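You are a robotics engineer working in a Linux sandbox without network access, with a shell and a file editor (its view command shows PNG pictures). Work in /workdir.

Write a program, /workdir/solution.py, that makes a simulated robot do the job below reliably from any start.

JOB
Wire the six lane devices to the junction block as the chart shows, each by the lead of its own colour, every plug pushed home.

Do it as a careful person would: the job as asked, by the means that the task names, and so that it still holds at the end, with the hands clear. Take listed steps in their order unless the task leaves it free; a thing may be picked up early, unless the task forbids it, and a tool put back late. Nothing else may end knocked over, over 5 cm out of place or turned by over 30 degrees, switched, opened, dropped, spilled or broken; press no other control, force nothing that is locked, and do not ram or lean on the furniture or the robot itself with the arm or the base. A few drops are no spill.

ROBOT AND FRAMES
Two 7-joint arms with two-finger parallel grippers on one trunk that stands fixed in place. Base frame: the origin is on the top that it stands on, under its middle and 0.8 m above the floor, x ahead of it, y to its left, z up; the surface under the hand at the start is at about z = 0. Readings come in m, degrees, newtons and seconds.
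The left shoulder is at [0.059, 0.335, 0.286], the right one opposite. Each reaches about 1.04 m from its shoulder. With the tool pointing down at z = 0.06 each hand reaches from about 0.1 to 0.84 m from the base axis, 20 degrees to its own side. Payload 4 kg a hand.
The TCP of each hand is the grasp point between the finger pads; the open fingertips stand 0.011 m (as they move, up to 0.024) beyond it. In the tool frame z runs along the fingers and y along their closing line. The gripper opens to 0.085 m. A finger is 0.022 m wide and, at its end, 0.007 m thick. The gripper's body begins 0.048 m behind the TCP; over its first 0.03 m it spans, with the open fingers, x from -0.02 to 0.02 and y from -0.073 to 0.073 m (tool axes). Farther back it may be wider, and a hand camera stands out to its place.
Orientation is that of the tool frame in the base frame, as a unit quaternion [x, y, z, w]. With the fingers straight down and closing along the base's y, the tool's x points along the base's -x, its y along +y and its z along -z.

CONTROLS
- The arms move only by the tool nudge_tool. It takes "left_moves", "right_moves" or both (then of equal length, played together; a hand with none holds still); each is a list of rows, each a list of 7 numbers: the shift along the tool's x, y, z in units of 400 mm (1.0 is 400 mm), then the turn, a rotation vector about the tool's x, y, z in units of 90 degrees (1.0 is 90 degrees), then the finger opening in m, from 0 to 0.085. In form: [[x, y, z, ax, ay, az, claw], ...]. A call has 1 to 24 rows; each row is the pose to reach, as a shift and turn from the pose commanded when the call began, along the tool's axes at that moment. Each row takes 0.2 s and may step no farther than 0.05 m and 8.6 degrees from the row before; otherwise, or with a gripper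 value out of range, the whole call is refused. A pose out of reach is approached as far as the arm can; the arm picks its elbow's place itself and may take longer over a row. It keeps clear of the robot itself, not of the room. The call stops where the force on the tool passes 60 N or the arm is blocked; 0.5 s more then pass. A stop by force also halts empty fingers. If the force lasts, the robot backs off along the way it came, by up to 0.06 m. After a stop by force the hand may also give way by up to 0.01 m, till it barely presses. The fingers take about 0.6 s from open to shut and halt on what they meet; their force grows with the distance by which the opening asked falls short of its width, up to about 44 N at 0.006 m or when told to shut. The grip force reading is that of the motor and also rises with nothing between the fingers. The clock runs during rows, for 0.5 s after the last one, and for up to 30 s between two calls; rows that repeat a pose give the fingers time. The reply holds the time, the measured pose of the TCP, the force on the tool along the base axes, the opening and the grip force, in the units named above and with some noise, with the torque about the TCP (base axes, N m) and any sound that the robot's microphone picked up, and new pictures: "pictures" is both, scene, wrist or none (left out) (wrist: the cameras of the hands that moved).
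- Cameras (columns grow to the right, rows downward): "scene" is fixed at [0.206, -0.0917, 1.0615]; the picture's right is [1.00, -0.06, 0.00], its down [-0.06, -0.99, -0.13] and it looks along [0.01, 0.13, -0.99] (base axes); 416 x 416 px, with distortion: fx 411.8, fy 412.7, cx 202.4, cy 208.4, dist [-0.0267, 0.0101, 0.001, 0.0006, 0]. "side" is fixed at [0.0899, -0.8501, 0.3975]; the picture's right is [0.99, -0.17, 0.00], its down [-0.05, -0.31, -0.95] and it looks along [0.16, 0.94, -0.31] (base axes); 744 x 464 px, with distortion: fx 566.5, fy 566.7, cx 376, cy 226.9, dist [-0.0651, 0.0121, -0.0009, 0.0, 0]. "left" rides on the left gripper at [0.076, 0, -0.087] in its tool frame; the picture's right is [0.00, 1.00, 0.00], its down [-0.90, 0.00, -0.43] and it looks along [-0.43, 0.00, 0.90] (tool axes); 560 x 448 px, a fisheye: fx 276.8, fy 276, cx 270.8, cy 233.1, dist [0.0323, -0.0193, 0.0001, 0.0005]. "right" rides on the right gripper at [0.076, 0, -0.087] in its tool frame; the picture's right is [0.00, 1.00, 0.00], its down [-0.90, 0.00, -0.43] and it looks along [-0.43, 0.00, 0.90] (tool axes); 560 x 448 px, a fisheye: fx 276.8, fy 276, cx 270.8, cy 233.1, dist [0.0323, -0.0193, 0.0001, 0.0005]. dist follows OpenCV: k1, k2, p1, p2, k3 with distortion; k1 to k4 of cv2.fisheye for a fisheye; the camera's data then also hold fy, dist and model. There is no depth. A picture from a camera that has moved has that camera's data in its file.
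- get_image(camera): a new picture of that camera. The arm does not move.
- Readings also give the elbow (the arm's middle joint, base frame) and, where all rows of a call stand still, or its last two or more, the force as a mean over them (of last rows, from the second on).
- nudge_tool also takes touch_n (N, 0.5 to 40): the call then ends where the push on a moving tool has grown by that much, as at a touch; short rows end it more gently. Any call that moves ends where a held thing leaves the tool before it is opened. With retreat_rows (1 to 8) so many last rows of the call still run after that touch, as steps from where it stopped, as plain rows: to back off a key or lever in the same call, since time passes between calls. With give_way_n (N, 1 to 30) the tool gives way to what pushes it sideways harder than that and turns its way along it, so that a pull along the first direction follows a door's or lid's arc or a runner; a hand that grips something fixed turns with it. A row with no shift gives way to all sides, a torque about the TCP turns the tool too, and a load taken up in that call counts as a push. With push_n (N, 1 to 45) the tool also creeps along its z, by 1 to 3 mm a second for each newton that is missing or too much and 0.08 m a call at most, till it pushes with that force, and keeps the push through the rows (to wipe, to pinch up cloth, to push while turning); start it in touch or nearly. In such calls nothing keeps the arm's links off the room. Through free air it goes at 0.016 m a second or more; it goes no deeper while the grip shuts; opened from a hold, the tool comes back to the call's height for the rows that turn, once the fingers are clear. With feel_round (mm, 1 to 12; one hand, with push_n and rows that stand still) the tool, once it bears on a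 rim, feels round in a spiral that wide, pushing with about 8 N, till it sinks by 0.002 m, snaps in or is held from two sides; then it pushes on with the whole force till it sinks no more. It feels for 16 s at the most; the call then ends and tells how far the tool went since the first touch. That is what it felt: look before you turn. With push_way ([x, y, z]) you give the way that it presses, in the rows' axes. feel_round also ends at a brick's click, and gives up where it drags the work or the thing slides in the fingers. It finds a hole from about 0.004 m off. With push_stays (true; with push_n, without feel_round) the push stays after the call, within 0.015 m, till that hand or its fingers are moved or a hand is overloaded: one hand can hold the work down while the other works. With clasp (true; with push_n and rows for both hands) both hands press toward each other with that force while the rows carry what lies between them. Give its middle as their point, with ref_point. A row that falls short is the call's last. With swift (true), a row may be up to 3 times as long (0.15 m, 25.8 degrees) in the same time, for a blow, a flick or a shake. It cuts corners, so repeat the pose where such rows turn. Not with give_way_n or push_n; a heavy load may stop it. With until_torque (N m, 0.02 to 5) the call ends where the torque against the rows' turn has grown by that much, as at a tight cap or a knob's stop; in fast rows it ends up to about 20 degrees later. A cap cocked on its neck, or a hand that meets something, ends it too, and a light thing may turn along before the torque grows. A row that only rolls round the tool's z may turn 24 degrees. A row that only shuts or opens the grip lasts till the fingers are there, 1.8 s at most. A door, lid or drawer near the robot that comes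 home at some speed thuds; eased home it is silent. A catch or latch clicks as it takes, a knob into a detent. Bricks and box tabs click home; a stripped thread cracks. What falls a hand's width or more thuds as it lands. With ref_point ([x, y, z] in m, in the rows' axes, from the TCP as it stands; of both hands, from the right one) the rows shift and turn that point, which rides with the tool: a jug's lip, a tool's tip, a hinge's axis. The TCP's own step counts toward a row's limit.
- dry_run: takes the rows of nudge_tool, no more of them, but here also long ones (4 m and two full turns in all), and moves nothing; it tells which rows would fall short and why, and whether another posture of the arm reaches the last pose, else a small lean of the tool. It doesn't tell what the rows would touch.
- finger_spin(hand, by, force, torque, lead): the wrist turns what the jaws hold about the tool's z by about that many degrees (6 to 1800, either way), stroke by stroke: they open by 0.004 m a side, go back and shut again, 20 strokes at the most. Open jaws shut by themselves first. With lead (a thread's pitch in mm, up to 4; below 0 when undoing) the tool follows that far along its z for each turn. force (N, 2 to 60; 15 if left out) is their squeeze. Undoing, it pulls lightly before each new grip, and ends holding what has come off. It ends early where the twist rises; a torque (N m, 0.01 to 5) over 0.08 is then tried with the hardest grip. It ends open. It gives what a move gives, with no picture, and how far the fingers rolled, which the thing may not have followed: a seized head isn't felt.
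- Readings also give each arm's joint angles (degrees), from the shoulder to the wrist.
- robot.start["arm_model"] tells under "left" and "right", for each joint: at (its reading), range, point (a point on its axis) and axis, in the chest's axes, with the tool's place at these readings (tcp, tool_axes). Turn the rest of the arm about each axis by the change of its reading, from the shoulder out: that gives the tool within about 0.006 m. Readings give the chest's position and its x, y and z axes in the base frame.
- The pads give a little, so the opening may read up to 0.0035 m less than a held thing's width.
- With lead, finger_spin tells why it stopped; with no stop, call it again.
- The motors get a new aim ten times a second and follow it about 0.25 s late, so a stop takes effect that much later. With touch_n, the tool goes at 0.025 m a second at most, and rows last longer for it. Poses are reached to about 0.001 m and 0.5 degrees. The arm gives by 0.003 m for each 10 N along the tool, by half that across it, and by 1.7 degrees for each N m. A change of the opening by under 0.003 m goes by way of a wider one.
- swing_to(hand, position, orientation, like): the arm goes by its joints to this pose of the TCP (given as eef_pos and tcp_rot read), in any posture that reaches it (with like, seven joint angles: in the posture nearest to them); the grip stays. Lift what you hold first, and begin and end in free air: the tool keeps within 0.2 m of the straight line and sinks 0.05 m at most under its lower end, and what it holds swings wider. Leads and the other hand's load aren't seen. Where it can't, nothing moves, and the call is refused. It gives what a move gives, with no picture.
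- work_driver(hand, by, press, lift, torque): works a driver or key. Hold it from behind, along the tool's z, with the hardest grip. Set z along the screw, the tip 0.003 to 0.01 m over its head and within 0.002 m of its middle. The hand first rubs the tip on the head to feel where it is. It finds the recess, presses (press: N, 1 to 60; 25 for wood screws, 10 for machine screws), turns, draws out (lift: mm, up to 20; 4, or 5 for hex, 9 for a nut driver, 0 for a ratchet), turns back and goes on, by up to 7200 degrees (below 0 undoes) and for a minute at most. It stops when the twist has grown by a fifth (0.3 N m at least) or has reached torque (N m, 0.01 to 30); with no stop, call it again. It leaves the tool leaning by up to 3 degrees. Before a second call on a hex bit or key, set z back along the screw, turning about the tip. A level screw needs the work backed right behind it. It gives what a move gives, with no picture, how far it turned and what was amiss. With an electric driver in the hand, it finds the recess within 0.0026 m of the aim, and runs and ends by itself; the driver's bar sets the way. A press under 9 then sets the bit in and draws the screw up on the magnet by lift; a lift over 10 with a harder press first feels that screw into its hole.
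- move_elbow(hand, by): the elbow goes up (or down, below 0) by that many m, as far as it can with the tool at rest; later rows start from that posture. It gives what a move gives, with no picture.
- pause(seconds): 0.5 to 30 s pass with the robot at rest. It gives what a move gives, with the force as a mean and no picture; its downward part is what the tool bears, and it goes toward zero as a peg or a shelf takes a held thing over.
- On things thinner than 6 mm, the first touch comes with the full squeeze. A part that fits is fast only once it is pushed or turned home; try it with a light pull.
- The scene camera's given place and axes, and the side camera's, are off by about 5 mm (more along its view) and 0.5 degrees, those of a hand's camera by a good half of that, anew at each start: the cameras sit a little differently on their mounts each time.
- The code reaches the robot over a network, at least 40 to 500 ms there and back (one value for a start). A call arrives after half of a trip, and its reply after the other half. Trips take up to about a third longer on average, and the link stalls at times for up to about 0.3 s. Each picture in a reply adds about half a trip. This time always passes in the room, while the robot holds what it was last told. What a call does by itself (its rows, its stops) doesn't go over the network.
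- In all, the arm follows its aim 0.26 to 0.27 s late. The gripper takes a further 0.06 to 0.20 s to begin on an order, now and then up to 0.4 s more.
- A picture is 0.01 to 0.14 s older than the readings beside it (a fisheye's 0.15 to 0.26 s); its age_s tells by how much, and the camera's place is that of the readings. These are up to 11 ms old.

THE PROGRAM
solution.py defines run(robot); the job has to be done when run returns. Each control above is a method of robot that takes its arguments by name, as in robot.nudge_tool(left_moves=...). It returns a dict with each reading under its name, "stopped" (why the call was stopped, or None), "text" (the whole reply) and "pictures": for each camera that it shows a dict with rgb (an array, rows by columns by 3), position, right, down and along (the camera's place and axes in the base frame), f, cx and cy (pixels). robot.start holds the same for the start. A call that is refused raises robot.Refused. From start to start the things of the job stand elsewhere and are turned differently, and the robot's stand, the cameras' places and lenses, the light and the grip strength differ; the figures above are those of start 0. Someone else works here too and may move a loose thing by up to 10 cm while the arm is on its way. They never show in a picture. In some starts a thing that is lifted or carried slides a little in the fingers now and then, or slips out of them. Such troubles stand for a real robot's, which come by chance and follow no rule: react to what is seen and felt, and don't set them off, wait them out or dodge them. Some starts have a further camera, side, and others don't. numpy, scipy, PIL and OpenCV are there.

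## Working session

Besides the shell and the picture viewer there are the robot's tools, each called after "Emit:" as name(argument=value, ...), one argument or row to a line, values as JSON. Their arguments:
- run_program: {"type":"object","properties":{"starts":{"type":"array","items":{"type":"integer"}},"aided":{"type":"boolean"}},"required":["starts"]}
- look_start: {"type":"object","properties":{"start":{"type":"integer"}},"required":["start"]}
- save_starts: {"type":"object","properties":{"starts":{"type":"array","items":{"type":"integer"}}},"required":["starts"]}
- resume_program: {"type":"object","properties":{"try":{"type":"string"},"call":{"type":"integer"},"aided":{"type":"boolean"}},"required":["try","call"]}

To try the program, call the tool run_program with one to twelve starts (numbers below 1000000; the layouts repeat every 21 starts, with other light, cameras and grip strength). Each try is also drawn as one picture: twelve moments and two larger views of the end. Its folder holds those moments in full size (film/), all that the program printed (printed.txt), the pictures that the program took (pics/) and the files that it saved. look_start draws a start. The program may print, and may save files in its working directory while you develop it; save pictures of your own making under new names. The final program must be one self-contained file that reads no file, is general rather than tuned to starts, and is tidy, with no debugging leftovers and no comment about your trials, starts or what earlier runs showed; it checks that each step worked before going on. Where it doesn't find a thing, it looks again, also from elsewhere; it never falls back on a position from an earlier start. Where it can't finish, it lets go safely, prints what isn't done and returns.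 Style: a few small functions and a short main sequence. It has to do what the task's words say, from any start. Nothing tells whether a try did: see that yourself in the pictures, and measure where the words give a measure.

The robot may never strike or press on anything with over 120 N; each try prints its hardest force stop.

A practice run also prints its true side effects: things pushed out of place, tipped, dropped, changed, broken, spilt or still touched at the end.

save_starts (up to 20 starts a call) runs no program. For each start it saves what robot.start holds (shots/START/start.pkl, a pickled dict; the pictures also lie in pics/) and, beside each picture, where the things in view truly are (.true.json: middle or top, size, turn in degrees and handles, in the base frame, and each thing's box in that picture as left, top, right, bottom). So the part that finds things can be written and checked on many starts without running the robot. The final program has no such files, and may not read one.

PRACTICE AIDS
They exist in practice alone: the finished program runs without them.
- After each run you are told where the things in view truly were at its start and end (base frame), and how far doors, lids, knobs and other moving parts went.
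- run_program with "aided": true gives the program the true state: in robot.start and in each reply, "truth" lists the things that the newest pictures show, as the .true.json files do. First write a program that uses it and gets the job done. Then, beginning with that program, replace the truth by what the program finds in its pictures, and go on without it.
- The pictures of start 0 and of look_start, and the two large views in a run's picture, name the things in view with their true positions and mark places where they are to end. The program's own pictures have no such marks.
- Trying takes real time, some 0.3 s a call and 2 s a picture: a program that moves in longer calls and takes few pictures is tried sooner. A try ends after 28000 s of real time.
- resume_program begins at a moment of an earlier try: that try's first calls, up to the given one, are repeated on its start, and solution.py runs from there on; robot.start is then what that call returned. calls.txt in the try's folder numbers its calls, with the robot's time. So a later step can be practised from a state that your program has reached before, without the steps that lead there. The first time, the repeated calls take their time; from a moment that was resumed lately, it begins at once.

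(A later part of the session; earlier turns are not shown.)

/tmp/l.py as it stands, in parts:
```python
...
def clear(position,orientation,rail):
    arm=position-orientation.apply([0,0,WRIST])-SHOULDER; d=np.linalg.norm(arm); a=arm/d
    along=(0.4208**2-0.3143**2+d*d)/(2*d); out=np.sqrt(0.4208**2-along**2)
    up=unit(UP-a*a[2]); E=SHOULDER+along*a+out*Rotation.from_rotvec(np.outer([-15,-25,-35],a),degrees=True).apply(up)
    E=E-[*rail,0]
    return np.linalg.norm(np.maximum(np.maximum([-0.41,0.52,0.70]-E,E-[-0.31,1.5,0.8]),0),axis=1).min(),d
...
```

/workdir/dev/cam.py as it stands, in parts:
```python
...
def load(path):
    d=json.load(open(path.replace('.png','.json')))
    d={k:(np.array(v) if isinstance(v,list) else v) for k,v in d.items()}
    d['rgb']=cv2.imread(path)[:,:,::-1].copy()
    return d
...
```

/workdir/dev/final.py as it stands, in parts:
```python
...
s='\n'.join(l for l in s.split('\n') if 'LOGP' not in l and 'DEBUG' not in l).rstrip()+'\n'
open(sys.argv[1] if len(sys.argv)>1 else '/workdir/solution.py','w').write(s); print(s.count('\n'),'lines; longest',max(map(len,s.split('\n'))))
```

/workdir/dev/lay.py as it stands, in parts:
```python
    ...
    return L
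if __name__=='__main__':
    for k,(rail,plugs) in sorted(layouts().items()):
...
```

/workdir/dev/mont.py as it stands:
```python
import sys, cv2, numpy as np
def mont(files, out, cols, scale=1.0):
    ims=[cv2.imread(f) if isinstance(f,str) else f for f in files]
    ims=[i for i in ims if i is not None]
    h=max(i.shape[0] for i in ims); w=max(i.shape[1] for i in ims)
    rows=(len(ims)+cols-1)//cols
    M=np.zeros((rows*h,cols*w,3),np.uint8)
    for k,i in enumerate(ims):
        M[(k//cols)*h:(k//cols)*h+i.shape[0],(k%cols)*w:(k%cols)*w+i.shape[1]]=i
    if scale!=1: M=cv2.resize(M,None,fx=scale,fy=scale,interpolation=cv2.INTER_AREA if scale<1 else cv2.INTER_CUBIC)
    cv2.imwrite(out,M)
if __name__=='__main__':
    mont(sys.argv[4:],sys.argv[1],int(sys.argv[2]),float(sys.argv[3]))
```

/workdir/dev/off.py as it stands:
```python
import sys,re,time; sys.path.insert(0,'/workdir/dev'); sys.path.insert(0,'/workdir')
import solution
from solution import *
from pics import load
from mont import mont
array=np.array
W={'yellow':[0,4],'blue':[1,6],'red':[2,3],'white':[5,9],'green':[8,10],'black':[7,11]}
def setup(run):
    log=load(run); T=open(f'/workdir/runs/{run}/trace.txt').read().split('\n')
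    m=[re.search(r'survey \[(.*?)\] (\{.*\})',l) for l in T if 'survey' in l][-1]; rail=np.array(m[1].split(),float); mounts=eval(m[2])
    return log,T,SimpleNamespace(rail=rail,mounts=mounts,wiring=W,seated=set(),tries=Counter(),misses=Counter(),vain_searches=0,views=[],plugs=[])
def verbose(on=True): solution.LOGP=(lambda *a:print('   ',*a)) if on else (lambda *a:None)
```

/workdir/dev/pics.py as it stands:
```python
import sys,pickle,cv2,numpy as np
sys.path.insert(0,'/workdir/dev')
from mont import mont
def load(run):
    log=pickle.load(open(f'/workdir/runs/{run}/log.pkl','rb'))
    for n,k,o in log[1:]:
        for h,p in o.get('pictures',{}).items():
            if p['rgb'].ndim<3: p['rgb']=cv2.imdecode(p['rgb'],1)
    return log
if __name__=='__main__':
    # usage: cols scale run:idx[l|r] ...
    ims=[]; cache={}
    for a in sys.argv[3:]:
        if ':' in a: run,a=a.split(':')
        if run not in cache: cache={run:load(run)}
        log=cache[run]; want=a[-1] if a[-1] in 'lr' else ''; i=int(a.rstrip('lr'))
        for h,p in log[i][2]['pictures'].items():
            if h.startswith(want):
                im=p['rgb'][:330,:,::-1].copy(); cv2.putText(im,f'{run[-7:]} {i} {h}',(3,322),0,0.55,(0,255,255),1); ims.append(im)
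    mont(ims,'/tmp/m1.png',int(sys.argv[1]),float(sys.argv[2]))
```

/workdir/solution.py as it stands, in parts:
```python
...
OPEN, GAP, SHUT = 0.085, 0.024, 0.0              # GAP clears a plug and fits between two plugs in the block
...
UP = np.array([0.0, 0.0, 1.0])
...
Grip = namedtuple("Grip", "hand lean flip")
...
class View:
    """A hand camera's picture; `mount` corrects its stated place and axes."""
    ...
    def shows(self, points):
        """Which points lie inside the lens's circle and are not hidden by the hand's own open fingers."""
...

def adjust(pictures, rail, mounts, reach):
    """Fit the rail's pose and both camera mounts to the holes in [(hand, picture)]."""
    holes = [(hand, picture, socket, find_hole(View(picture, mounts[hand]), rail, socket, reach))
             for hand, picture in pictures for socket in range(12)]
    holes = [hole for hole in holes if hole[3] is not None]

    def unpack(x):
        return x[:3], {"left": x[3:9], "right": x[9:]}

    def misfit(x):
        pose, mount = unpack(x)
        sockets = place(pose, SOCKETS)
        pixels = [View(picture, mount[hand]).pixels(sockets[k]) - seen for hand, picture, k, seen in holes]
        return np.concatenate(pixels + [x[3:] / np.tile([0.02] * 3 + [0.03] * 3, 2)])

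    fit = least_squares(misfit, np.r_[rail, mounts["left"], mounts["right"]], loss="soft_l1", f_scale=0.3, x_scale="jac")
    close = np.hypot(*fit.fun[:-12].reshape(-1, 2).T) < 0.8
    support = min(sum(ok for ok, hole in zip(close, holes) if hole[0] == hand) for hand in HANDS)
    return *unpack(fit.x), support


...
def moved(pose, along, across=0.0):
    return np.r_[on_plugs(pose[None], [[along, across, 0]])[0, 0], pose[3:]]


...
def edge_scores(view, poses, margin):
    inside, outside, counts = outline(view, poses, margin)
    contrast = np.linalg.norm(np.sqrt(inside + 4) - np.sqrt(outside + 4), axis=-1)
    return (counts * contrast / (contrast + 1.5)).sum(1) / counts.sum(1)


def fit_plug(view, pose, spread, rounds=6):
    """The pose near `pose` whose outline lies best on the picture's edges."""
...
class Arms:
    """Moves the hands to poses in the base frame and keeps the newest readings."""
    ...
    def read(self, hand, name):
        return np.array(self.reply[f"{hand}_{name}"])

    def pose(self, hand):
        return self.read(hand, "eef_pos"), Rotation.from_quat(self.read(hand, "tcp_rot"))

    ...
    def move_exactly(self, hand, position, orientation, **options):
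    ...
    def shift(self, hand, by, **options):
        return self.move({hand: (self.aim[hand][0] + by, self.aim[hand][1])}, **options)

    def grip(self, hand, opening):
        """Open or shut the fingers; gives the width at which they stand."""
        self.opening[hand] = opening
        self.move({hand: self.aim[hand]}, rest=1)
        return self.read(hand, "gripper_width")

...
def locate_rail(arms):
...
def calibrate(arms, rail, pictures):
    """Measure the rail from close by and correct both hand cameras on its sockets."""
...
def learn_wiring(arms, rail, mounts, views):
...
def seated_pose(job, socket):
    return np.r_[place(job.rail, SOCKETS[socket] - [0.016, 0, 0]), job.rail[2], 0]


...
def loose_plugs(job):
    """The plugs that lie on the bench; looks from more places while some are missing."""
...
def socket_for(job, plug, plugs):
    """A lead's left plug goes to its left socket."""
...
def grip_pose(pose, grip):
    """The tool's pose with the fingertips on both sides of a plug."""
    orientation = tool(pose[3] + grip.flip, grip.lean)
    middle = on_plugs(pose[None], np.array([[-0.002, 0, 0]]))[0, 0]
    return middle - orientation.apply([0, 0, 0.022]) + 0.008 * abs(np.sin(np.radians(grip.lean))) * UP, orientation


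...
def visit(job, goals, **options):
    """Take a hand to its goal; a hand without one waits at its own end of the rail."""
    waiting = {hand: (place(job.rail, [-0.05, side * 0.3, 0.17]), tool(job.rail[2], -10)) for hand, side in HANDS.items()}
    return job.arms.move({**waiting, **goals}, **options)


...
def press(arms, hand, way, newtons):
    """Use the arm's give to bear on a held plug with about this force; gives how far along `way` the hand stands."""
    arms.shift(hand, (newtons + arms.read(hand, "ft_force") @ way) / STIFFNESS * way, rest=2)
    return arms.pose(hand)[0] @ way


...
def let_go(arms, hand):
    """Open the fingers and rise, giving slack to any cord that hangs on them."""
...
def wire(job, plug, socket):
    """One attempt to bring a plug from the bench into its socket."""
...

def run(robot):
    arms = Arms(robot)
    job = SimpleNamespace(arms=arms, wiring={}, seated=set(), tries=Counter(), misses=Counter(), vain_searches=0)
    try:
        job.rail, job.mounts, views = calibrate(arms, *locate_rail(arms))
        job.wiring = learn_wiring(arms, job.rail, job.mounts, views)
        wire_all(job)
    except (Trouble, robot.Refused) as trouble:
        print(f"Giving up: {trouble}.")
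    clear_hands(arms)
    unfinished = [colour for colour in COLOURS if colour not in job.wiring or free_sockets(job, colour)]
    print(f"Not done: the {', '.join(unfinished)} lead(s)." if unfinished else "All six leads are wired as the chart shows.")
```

View /tmp/e22.png

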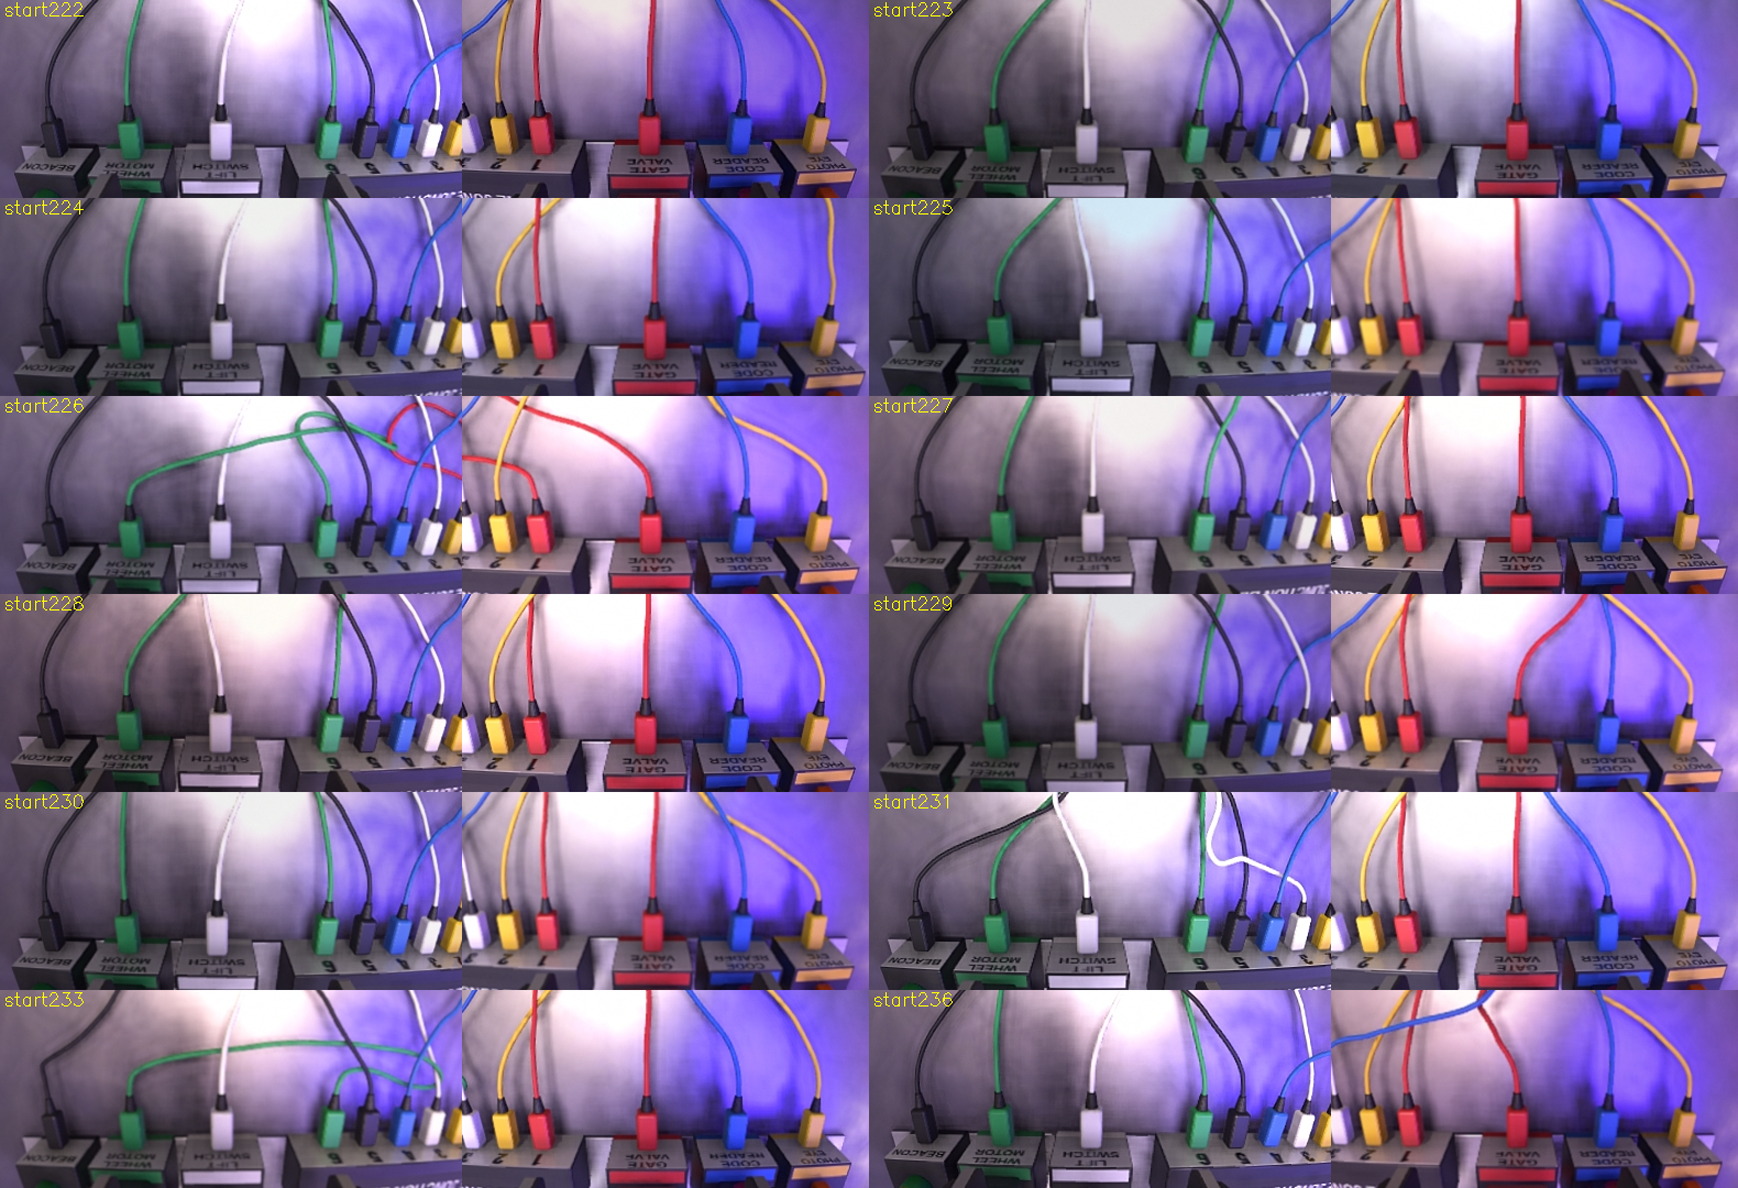

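View /workdir/runs/022_start236/film.png

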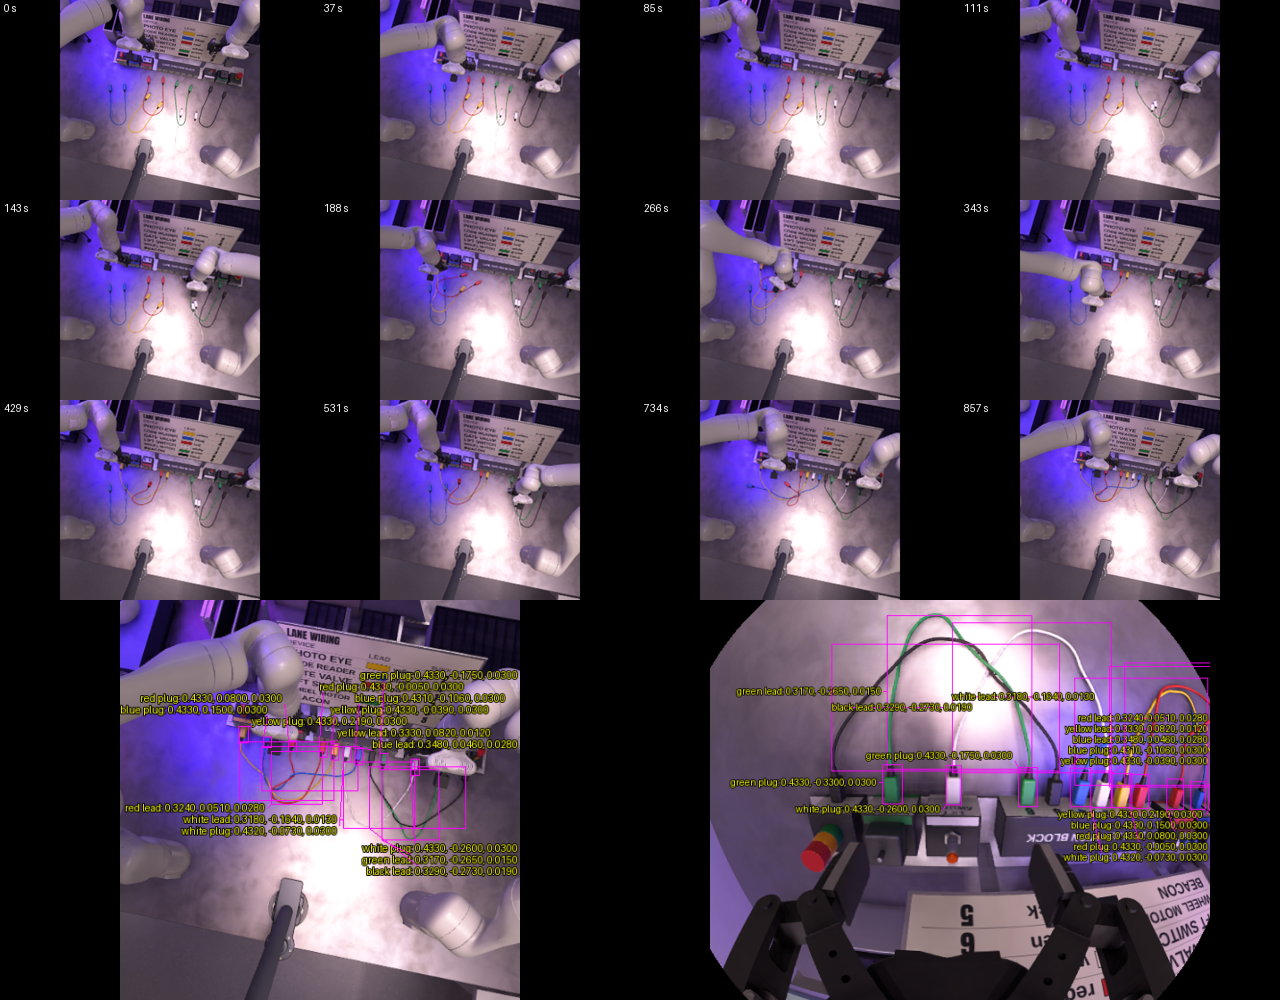

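```bash
cd /workdir && python3 - <<'E'
s=open('dev/final_v8.py').read()
s=s[:s.index('def run(robot):')]+'''
def run(robot):
    arms = Arms(robot)
    job = SimpleNamespace(arms=arms, rail=np.array([0.4495, -0.09, 0.0]))
    hand, socket = "right", 6
    position, orientation = grip_pose(moved(seated_pose(job, socket), -0.003), Grip(hand, 0, 0))
    def say(w): print(w, arms.pose(hand)[0].round(4), arms.read(hand, "ft_force"), arms.read(hand, "gripper_width"), arms.reply.get("heard"))
    arms.opening[hand] = GAP
    visit(job, {hand: (position + 0.06 * UP - [0.006, 0, 0], orientation)})
    arms.move_exactly(hand, position + 0.025 * UP, orientation); arms.shift(hand, -0.025 * UP, touch_n=6); say("down")
    arms.grip(hand, SHUT); say("shut")
    inward = np.array([1.0, 0, 0])
    for n in (-3, -6, 0, 6, 12, 20, 6, -6, 0):
        press(arms, hand, inward, n); say(f"press {n}")
    arms.aim[hand] = arms.pose(hand)
    let_go(arms, hand)
    robot.pause(seconds=3)
'''
open('solution.py','w').write(s)
import cv2,numpy as np
a=cv2.imread('runs/022_start236/pics/434_right.png')[190:280,340:500]
b=cv2.imread('runs/022_start227/pics/319_right.png')[190:280,340:500]
cv2.imwrite('/tmp/z.png',cv2.resize(np.hstack([a,b]),None,fx=5,fy=5,interpolation=cv2.INTER_CUBIC))
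E
```

```text
(no output)
```

View /tmp/z.png

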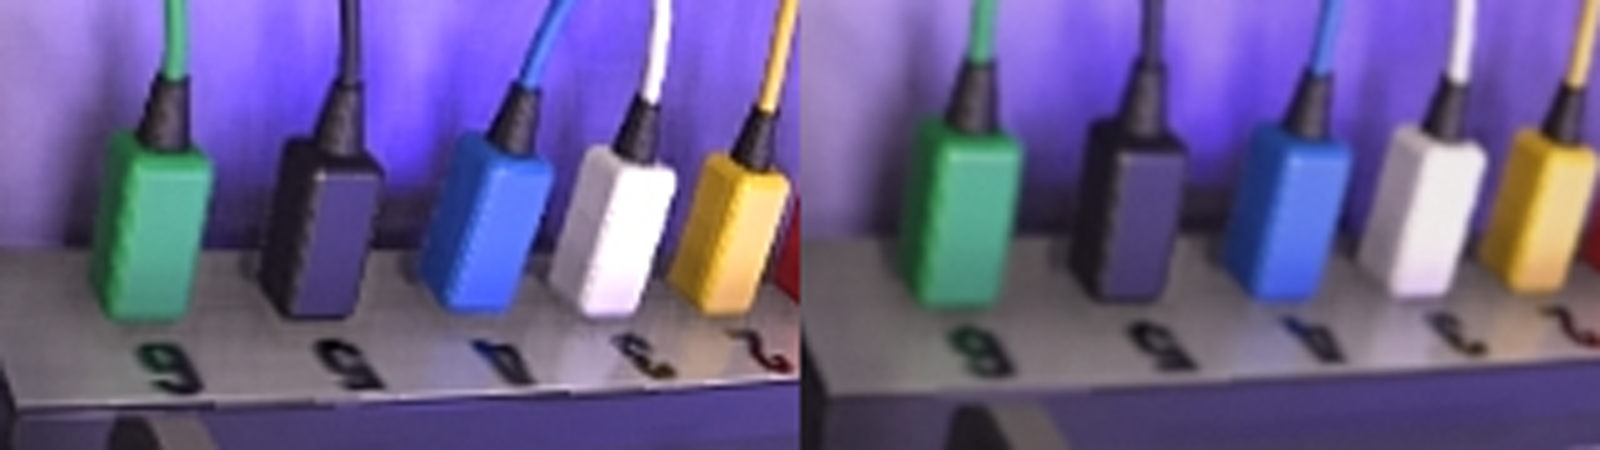

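Emit:
resume_program(
  try="022_start236",
  call=388,
)

```text
start 236: the program ran to its end; ended at 887 s after 16 calls; force stops 1, the hardest at 63 N; side effects: none; picture: runs/023_start236/film.png
truly, at the start (base frame, m): yellow lead middle [0.171, 0.057, 0.003]; yellow plug middle [0.299, 0.043, 0.008], turned -114.0 degrees; yellow plug middle [0.266, -0.03, 0.008], turned -114.0 degrees; blue lead middle [0.196, 0.189, 0.003]; blue plug middle [0.304, 0.258, 0.008], turned -75.0 degrees; blue plug middle [0.324, 0.181, 0.008], turned -75.0 degrees; red lead middle [0.278, 0.007, 0.007]; red plug middle [0.391, 0.058, 0.008], turned -81.0 degrees; red plug middle [0.403, -0.021, 0.008], turned -81.0 degrees; white lead middle [0.122, -0.188, 0.003]; white plug middle [0.245, -0.151, 0.008], turned -91.0 degrees; white plug middle [0.244, -0.231, 0.008], turned -91.0 degrees; green lead middle [0.272, -0.146, 0.003]; green plug middle [0.399, -0.099, 0.008], turned -99.0 degrees; green plug middle [0.387, -0.178, 0.008], turned -99.0 degrees; black lead middle [0.278, -0.302, 0.003]
truly, at the end (base frame, m): yellow lead middle [0.328, 0.09, 0.017]; yellow plug middle [0.433, 0.22, 0.03], turned -90.0 degrees; yellow plug middle [0.433, -0.039, 0.03], turned -91.0 degrees; blue lead middle [0.196, 0.189, 0.003]; blue plug middle [0.304, 0.258, 0.008], turned -75.0 degrees; blue plug middle [0.324, 0.181, 0.008], turned -75.0 degrees; red lead middle [0.296, 0.056, 0.008]; red plug middle [0.393, 0.088, 0.008], turned -102.0 degrees; red plug middle [0.433, -0.005, 0.03], turned -92.0 degrees; white lead middle [0.318, -0.165, 0.012]; white plug middle [0.432, -0.073, 0.03], turned -89.0 degrees; white plug middle [0.432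, -0.26, 0.03], turned -90.0 degrees; green lead middle [0.317, -0.265, 0.015]; green plug middle [0.433, -0.175, 0.03], turned -90.0 degrees; green plug middle [0.433, -0.33, 0.03], turned -90.0 degrees; black lead middle [0.329, -0.273, 0.019]
down [ 0.4274 -0.1074  0.0524] [ 0.1 -0.4 -0.7] 0.024 None
shut [ 0.4272 -0.1067  0.0525] [-0.8  0.3 -0.2] 0.0 None
press -3 [ 0.4252 -0.1069  0.0524] [-0.2 -0.7 -0.5] 0.0 None
press -6 [ 0.4214 -0.1065  0.0519] [0.5 0.4 0.2] 0.0 None
press 0 [ 0.4213 -0.1066  0.0518] [ 0.5  0.6 -0.6] 0.0 None
press 6 [ 0.4254 -0.1069  0.0518] [-0.6  0.1 -0.6] 0.0 None
press 12 [ 0.4323 -0.1068  0.0518] [-0.3 -0.4 -0.4] 0.0 None
press 20 [ 0.4389 -0.1067  0.0521] [-10.   -0.3   4.1] 0.0 None
press 6 [ 0.4388 -0.1067  0.0521] [-4.5  0.5  2. ] 0.0 None
press -6 [ 0.4361 -0.1072  0.052 ] [-0.2 -0.8  0.2] 0.0 None
press 0 [ 0.436  -0.1072  0.0519] [ 0.2  0.1 -0.1] 0.0 None
```

```bash
cd /workdir && cp dev/final_v8.py solution.py && cat > dev/homes.py <<'E'
# how far from home plugs look in inspection pictures
import sys,glob,os; sys.path.insert(0,'/workdir/dev')
from off import *
verbose(False)
def offsets(job,views,socket):
    home=seated_pose(job,socket); out=[]
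    for view in views:
        if view.shows(home[:3]) and abs(view.eye[1]-home[1])<0.22:
            pose=fit_plug(view,home,[0.002,0.001,0,2,0]); out.append((round(1000*(pose-home)[0],1),round(1000*(pose-home)[1],1),round((pose-home)[3]),round(float(edge_scores(view,pose[None],0.001)[0]),2)))
    return out
if __name__=='__main__':
    log,T,job=setup('019_start735019')
    views=[View(p,job.mounts[h]) for h,p in log[200][2]['pictures'].items()]
    print('after pop',[tuple(map(float,o)) for o in offsets(job,views,6)])
    A=[]
    for d in sorted(glob.glob('/workdir/runs/020_*')):
        log,T,job=setup(os.path.basename(d))
        o=[o for n,k,o in log[1:] if len(o.get('pictures',{}))==2][-1]
        views=[View(p,job.mounts[h]) for h,p in o['pictures'].items()]
        r=[max([x[0] for x in offsets(job,views,s)] or [np.nan]) for s in range(12)]; A.append(r); print(d[-8:],np.array(r))
E
python3 dev/homes.py; cat runs/022_start236/pics/434_right.json | head -c 700; ls runs/022_start236/pics | grep png | head -20 | tr '\n' ' '
```

```text
after pop [(-3.4, 2.4, -3.0, 0.63), (-3.3, 1.8, -5.0, 0.68)]
start126 [-1.2 -0.6 -0.4 -0.5 -0.1 -1.6  0.5 -0.1  0.   0.7  0.2  0. ]
start127 [-1.3 -1.5 -0.7 -0.5  0.1 -0.1 -0.2  0.2 -0.3  0.1 -0.1 -0. ]
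start128 [-0.9 -0.2 -0.7 -0.3 -0.9 -0.4 -0.  -0.3 -1.8 -0.4 -0.6 -0.8]
start129 [-0.4 -0.1  0.2 -0.   0.   0.1  0.6  0.5 -0.4  0.2  0.2 -0. ]
start131 [-0.5 -0.9 -0.2 -0.4 -0.2 -0.5  0.3  0.3 -0.3  0.5 -0.4 -0.6]
start134 [ 0.5  0.5  0.9  0.7  0.1  0.3  0.5  0.7 -0.8 -0.1 -0.7 -0.4]
start137 [-1.1 -0.6 -0.  -0.2 -0.6 -0.7  0.  -0.4 -0.9  0.1  0.3 -0.4]
start139 [-0.8 -0.8 -0.4 -0.2 -0.5 -0.5  0.   0.5 -0.8  0.4 -0.4 -0.3]
start142 [-0.3 -0.4 -0.1  0.4 -0.2  0.1  0.4  0.7 -0.2  0.1 -0.1 -0.4]
start143 [-0.4 -0.1  0.3  0.3 -0.1 -0.2  0.7 -0.1 -0.9  0.2 -1.8 -0.4]
start145 [-1.  -0.1 -0.3 -0.5 -0.3 -0.6  0.3  0.3 -0.9  0.4 -0.1 -0.4]
start146 [-1.7 -0.1  0.1  0.  -0.3 -0.2  0.2  0.2 -0.6  0.8  0.6  0.4]
{"position": [0.3316, -0.2619, 0.2362], "right": [-0.0024, 1.0, -0.0083], "down": [0.8998, 0.0058, 0.4361], "along": [0.4361, -0.0064, -0.8998], "f": 276.8, "cx": 270.8, "cy": 233.1, "fy": 276.0, "dist": [0.0323, -0.0193, 0.0001, 0.0005], "model": "fisheye", "age_s": 0.194}000_left.png 000_right.png 000_scene.png 000_side.png 001_left.png 001_right.png 002_left.png 002_right.png 004_left.png 004_right.png 005_left.png 005_right.png 006_left.png 006_right.png 011_right.png 014_left.png 014_right.png 019_left.png 035_left.png 035_right.png 
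```

```bash
cd /workdir && python3 - <<'E'
s=open('dev/final_v8.py').read()
s=s[:s.index('def run(robot):')]+'''
def run(robot):
    arms = Arms(robot)
    job = SimpleNamespace(arms=arms, wiring={}, seated=set(), tries=Counter(), misses=Counter(), vain_searches=0)
    job.rail, job.mounts, views = calibrate(arms, *locate_rail(arms))
    job.wiring = learn_wiring(arms, job.rail, job.mounts, views)
    job.plugs = loose_plugs(job)
    plug = [p for p in job.plugs if p.colour == "green"][0]; socket = socket_for(job, plug, job.plugs)
    wire(job, plug, socket)
    hand = "right"; inward = np.array([1.0, 0, 0])
    position, orientation = grip_pose(moved(seated_pose(job, socket), -0.003), Grip(hand, 0, 0))
    arms.move_exactly(hand, position + 0.025 * UP, orientation); arms.shift(hand, -0.025 * UP, touch_n=6)
    def truth():
        t = robot.get_image(camera=hand)["truth"]
        return [(x.get("middle"), x.get("turn", x.get("turn_deg"))) for x in t if x["name"].startswith("green plug") and x["middle"][2] > 0.02]
    def say(w): print(w, round(1000 * (arms.pose(hand)[0][0] - x0), 2), arms.read(hand, "ft_force")[:2], arms.reply.get("heard") or "", truth())
    print([x for x in robot.get_image(camera=hand)["truth"] if "plug" in x["name"]][:1])
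    arms.grip(hand, SHUT); x0 = arms.pose(hand)[0][0]; say("shut")
    for k in range(16):
        arms.shift(hand, -0.0007 * inward, rest=2); say("out")
        if "pop" in arms.heard: break
    arms.grip(hand, GAP); say("open"); arms.aim[hand] = arms.pose(hand); arms.grip(hand, SHUT); say("shut"); arms.heard.clear()
    for k in range(22):
        arms.shift(hand, 0.0007 * inward, rest=2); say("in")
        if "snap" in arms.heard: break
    arms.grip(hand, GAP); say("open")
    let_go(arms, hand)
'''
open('solution.py','w').write(s)
E
python3 -c "
import json,glob
f=sorted(glob.glob('/workdir/shots/*/pics/*right.true.json'))[0]; d=json.load(open(f)); print(str(d)[:500])"
```

```text
{'time_s': 0.0, 'things': [{'name': 'yellow lead', 'centre': [0.143, 0.175, 0.003], 'corners': [[0.231, 0.116, 0.008], [0.247, 0.195, 0.008], [0.079, 0.215, 0.002], [0.073, 0.16, 0.002]], 'top_z': 0.008, 'box': [422, -26, 527, 100]}, {'name': 'yellow plug', 'centre': [0.271, 0.19, 0.008], 'size': [0.016, 0.016, 0.054], 'yaw': -101.0, 'tilt': 90, 'foot_top_z': [0.0, 0.016], 'box': [474, 81, 498, 116]}, {'name': 'yellow plug', 'centre': [0.255, 0.111, 0.008], 'size': [0.016, 0.016, 0.054], 'yaw': 
```

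```bash
cd /workdir && python3 - <<'E'
s=open('solution.py').read()
s=s.replace('''        return [(x.get("middle"), x.get("turn", x.get("turn_deg"))) for x in t if x["name"].startswith("green plug") and x["middle"][2] > 0.02]''','''        t = t["things"] if isinstance(t, dict) else t
        return [(x["centre"], x.get("yaw")) for x in t if x["name"].startswith("green plug") and x["centre"][2] > 0.02]''')
s=s.replace('''    print([x for x in robot.get_image(camera=hand)["truth"] if "plug" in x["name"]][:1])\n''','')
open('solution.py','w').write(s)
E
```

```text
(no output)
```

Emit:
run_program(
  starts=[217],
  aided=true,
)

```text
start 217: the program ran to its end; ended at 135 s after 116 calls; force stops 0; side effects: none; picture: runs/024_start217/film.png
truly, at the start (base frame, m): yellow lead middle [0.173, 0.166, 0.003]; yellow plug middle [0.288, 0.222, 0.008], turned -82.0 degrees; yellow plug middle [0.3, 0.143, 0.008], turned -82.0 degrees; blue lead middle [0.272, 0.28, 0.003]; blue plug middle [0.364, 0.37, 0.008], turned -64.0 degrees; blue plug middle [0.399, 0.298, 0.008], turned -64.0 degrees; red lead middle [0.194, -0.01, 0.004]; red plug middle [0.315, 0.034, 0.008], turned -87.0 degrees; red plug middle [0.318, -0.046, 0.008], turned -89.0 degrees; white lead middle [0.248, -0.209, 0.003]; white plug middle [0.355, -0.137, 0.008], turned -74.0 degrees; white plug middle [0.377, -0.214, 0.008], turned -74.0 degrees; green lead middle [0.266, -0.069, 0.003]; green plug middle [0.377, -0.005, 0.008], turned -81.0 degrees; green plug middle [0.393, -0.083, 0.008], turned -80.0 degrees; black lead middle [0.209, -0.336, 0.003]
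truly, at the end (base frame, m): yellow lead middle [0.173, 0.166, 0.003]; yellow plug middle [0.288, 0.222, 0.008], turned -82.0 degrees; yellow plug middle [0.3, 0.143, 0.008], turned -82.0 degrees; blue lead middle [0.272, 0.28, 0.003]; blue plug middle [0.364, 0.37, 0.008], turned -64.0 degrees; blue plug middle [0.399, 0.298, 0.008], turned -64.0 degrees; red lead middle [0.197, -0.026, 0.003]; red plug middle [0.315, 0.034, 0.008], turned -87.0 degrees; red plug middle [0.32, -0.051, 0.008], turned -72.0 degrees; white lead middle [0.248, -0.209, 0.003]; white plug middle [0.355, -0.137, 0.008], turned -74.0 degrees; white plug middle [0.377, -0.214, 0.008], turned -74.0 degrees; green lead middle [0.289, -0.135, 0.008]; green plug middle [0.378, -0.006, 0.008], turned -65.0 degrees; green plug middle [0.419, -0.234, 0.011], turned -105.0 degrees; black lead middle [0.209, -0.336, 0.003]
shut 0.0 [-1.1  2.5]  [([0.432, -0.23, 0.03], -90.0)]
out 0.0 [0.8 2.3]  [([0.432, -0.23, 0.03], -90.0)]
out -0.1 [1.6 2.5]  [([0.432, -0.23, 0.03], -90.0)]
out -0.2 [2.3 1.7]  [([0.432, -0.23, 0.03], -90.0)]
out -0.2 [4.6 2.7]  [([0.432, -0.23, 0.03], -90.0)]
out -0.3 [6.4 2.6]  [([0.432, -0.23, 0.03], -90.0)]
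out -0.3 [6.  2.6]  [([0.432, -0.23, 0.03], -90.0)]
out -0.3 [7.1 2. ]  [([0.432, -0.23, 0.03], -90.0)]
out -1.3 [9.1 3.1]  [([0.432, -0.23, 0.03], -90.0)]
out -1.9 [9.1 4.5]  [([0.431, -0.23, 0.03], -90.0)]
out -2.5 [10.2  4.1]  [([0.43, -0.23, 0.03], -90.0)]
out -3.3 [9.5 3.4]  [([0.43, -0.23, 0.029], -90.0)]
out -3.8 [8.4 3.9]  [([0.429, -0.23, 0.029], -90.0)]
out -4.3 [8.7 2.3]  [([0.429, -0.23, 0.029], -90.0)]
out -11.0 [ 0.  -0.5] pop [([0.422, -0.231, 0.028], -90.0)]
open -11.1 [-0.8 -0.3]  []
shut -11.1 [0.6 0.2]  []
in -10.0 [-0.7  0.8]  []
in -10.0 [-0.5  0.6]  []
in -8.9 [0.3 1.3]  []
in -7.8 [0.2 1. ]  []
in -6.9 [ 0.3 -0.2]  []
in -6.0 [ 1.2 -0.3]  []
in -6.0 [-0.2 -0.5]  []
in -5.0 [-0.5  0. ]  []
in -5.0 [ 0.4 -0.6]  []
in -4.2 [-0.1  0.5]  []
in -3.2 [ 0.5 -0.3]  []
in -2.0 [ 0.  -0.3]  []
in -0.7 [ 0.6 -0.8]  []
in -0.7 [ 0.  -0.3]  []
in -0.3 [-0.9  0.4]  []
in 0.5 [-0.5  0. ]  []
in 1.6 [ 0.7 -0.6]  []
in 1.7 [0.4 0.4]  []
in 2.2 [ 0.2 -0.3]  []
in 3.6 [-0.5  0.2]  []
in 4.5 [-0.8  0.3]  []
in 4.5 [0.7 0.2]  []
open 4.5 [ 0.4 -0.4]  []
```

```bash
cd /workdir && python3 - <<'E'
s=open('solution.py').read()
s=s[:s.index('    for k in range(16):')]+'''    for far in (1.5, 2.4, 3.3):
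        for k in range(20):
            arms.shift(hand, -0.0007 * inward, rest=2)
            if 1000 * (x0 - arms.pose(hand)[0][0]) > far or "pop" in arms.heard: break
        say("out")
        arms.grip(hand, GAP); say("open"); robot.pause(seconds=3); say("later")
        arms.aim[hand] = arms.pose(hand); arms.move_exactly(hand, position, orientation); arms.grip(hand, SHUT); say("shut")
        arms.shift(hand, 0.045 * inward, touch_n=22); say("pushed")
        press(arms, hand, inward, 0); arms.grip(hand, GAP); say("open")
        arms.aim[hand] = arms.pose(hand); arms.move_exactly(hand, position, orientation); arms.grip(hand, SHUT); x0 = arms.pose(hand)[0][0]
    let_go(arms, hand)
'''
open('solution.py','w').write(s)
E
```

```text
(no output)
```

Emit:
run_program(
  starts=[217],
  aided=true,
)

```text
start 217: the program ran to its end; ended at 166 s after 118 calls; force stops 0; side effects: none; picture: runs/025_start217/film.png
truly, at the start (base frame, m): yellow lead middle [0.173, 0.166, 0.003]; yellow plug middle [0.288, 0.222, 0.008], turned -82.0 degrees; yellow plug middle [0.3, 0.143, 0.008], turned -82.0 degrees; blue lead middle [0.272, 0.28, 0.003]; blue plug middle [0.364, 0.37, 0.008], turned -64.0 degrees; blue plug middle [0.399, 0.298, 0.008], turned -64.0 degrees; red lead middle [0.194, -0.01, 0.004]; red plug middle [0.315, 0.034, 0.008], turned -87.0 degrees; red plug middle [0.318, -0.046, 0.008], turned -89.0 degrees; white lead middle [0.248, -0.209, 0.003]; white plug middle [0.355, -0.137, 0.008], turned -74.0 degrees; white plug middle [0.377, -0.214, 0.008], turned -74.0 degrees; green lead middle [0.266, -0.069, 0.003]; green plug middle [0.377, -0.005, 0.008], turned -81.0 degrees; green plug middle [0.393, -0.083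, 0.008], turned -80.0 degrees; black lead middle [0.209, -0.336, 0.003]
truly, at the end (base frame, m): yellow lead middle [0.173, 0.166, 0.003]; yellow plug middle [0.288, 0.222, 0.008], turned -82.0 degrees; yellow plug middle [0.3, 0.143, 0.008], turned -82.0 degrees; blue lead middle [0.272, 0.28, 0.003]; blue plug middle [0.364, 0.37, 0.008], turned -64.0 degrees; blue plug middle [0.399, 0.298, 0.008], turned -64.0 degrees; red lead middle [0.196, -0.015, 0.004]; red plug middle [0.315, 0.034, 0.008], turned -87.0 degrees; red plug middle [0.321, -0.048, 0.008], turned -81.0 degrees; white lead middle [0.248, -0.209, 0.003]; white plug middle [0.355, -0.137, 0.008], turned -74.0 degrees; white plug middle [0.377, -0.214, 0.008], turned -74.0 degrees; green lead middle [0.296, -0.085, 0.01]; green plug middle [0.433, -0.075, 0.03], turned -91.0 degrees; green plug middle [0.396, -0.085, 0.008], turned -69.0 degrees; black lead middle [0.209, -0.336, 0.003]
shut 0.0 [-0.4  3.4]  [([0.433, -0.075, 0.03], -90.0)]
out -2.1 [9.2 2.3]  [([0.431, -0.075, 0.03], -90.0)]
open -2.1 [0.3 0.3]  [([0.431, -0.075, 0.03], -90.0)]
later -2.1 [0.3 0.3]  [([0.431, -0.075, 0.03], -90.0)]
shut 0.8 [ 2.2 -0.8]  [([0.431, -0.075, 0.03], -91.0)]
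pushed 3.5 [ 0.  -1.8]  [([0.433, -0.075, 0.03], -90.0)]
open 3.5 [0.1 0.5]  [([0.433, -0.075, 0.03], -90.0)]
out -2.5 [9.1 2.2]  [([0.43, -0.075, 0.029], -90.0)]
open -2.5 [0.8 0.8]  [([0.43, -0.075, 0.029], -90.0)]
later -2.5 [0.8 0.8]  [([0.43, -0.075, 0.029], -90.0)]
shut 0.7 [-0.4 -1.8]  [([0.43, -0.075, 0.029], -90.0)]
pushed 3.6 [-1.3 -1.1]  [([0.433, -0.075, 0.03], -90.0)]
open 3.2 [ 0.4 -0.9]  [([0.433, -0.075, 0.03], -90.0)]
out -3.4 [ 9.3 -1.7]  [([0.429, -0.075, 0.029], -91.0)]
open -3.5 [-0.2  0.3]  [([0.429, -0.075, 0.029], -91.0)]
later -3.5 [-0.2  0.3]  [([0.429, -0.075, 0.029], -91.0)]
shut 0.0 [ 0.  -2.6]  [([0.429, -0.075, 0.029], -90.0)]
pushed 3.9 [-1.  -0.5]  [([0.433, -0.075, 0.03], -90.0)]
open 3.8 [-0.2 -0.6]  [([0.433, -0.075, 0.03], -90.0)]
```

```bash
cd /workdir && cp dev/final_v8.py solution.py && grep -n -A16 '^def push_home' src/e_job.py && grep -n -A16 '^def feels_home' src/e_job.py && grep -n -A26 '^def wire_all' src/e_job.py && sed -n 1,7p src/a_head.py
```

```text
384:def push_home(job, hand):
385-    """Push the held plug inward till it bears; True if it then stands a light pull."""
386-    arms, inward = job.arms, turn(job.rail[2]).apply([1.0, 0, 0])
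387-    arms.shift(hand, 0.045 * inward, touch_n=22)
388-    LOGP('push', seen_from(job.rail, arms.pose(hand)[0]), arms.read(hand, "ft_force"), arms.reply.get('heard'))
389-    home = press(arms, hand, inward, 6)
390-    force = arms.read(hand, "ft_force")   # LOGP
391-    fast = home - press(arms, hand, inward, -6) < 0.0026
392-    LOGP('pull', fast, round(1000 * (home - arms.pose(hand)[0] @ inward), 1), force, arms.read(hand, "ft_force"), arms.reply.get('heard'))
393-    if fast:
394-        press(arms, hand, inward, 10)
395-        LOGP('pull True again', round(1000 * (home - arms.pose(hand)[0] @ inward), 1), arms.read(hand, "ft_force"))
396-        press(arms, hand, inward, 0)
397-        LOGP('pull True rest', round(1000 * (home - arms.pose(hand)[0] @ inward), 1), arms.read(hand, "ft_force"))
398-    arms.aim[hand] = arms.pose(hand)
399-    return fast
400-
474:def feels_home(job, socket):
475-    """Take hold of whatever sits in a socket, push it home and try it."""
476-    arms, hand = job.arms, "left" if SOCKET_Y[socket] > 0 else "right"
477-    position, orientation = grip_pose(moved(seated_pose(job, socket), -0.003), Grip(hand, 0, 0))
478-    arms.opening[hand] = GAP
479-    visit(job, {hand: (position + 0.06 * UP - [0.006, 0, 0], orientation)})
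480-    for _ in range(2):
481-        if arms.move_exactly(hand, position + 0.025 * UP, orientation) and arms.shift(hand, -0.025 * UP, touch_n=6):
482-            break
483-    fast = arms.pose(hand)[0][2] < position[2] + 0.005 and arms.grip(hand, SHUT) > 0.013 and push_home(job, hand)
484-    let_go(arms, hand)
485-    LOGP('FELT', socket, fast)
486-    return fast
487-
488-
489-def inspect(job):
490-    """Look at every socket; feel those that do not look as they are thought to be, and those whose plug cannot be got."""
500:def wire_all(job):
501-    """One plug a round; the sockets are inspected at the end and whenever something has gone amiss."""
502-    for _ in range(40):
503-        job.plugs = loose_plugs(job)
504-        if job.plugs:
505-            plug, socket = next_move(job, job.plugs)
506-            LOGP('>>>', plug.colour, socket)
507-            wire(job, plug, socket)
508-            if socket not in job.seated: LOGP('MISS')
509-            job.tries[socket] += 1
510-            amiss = job.tries[socket] % 3 == 0 or "pop" in job.arms.heard
511-        else:
512-            job.vain_searches += 1
513-            amiss = True
514-        if amiss or len(job.seated) == 12:
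515-            inspect(job)
516-        if (len(job.seated) == 12 and "pop" not in job.arms.heard) or job.vain_searches > 5:
517-            return
518-
519-
520-def clear_hands(arms):
521-    """Set down whatever is still held and raise both hands."""
522-    for hand in HANDS:
523-        if arms.opening[hand] == SHUT:
524-            arms.shift(hand, (0.023 - arms.aim[hand][0][2]) * UP, touch_n=4)
525-            let_go(arms, hand)
526-        arms.shift(hand, max(0.2 - arms.aim[hand][0][2], 0) * UP)
"""Wire six lane devices to their junction block as the chart shows.

The hand cameras find the rail of sockets, are corrected on it and read the chart. Then, one plug at a time, the bench is
searched, the plug that cords will trouble least is taken and pushed into its socket until it snaps, and tried by a light
pull. At the end every socket is checked by sight and, where that leaves a doubt, by touch.
"""
from collections import Counter, deque, namedtuple
```

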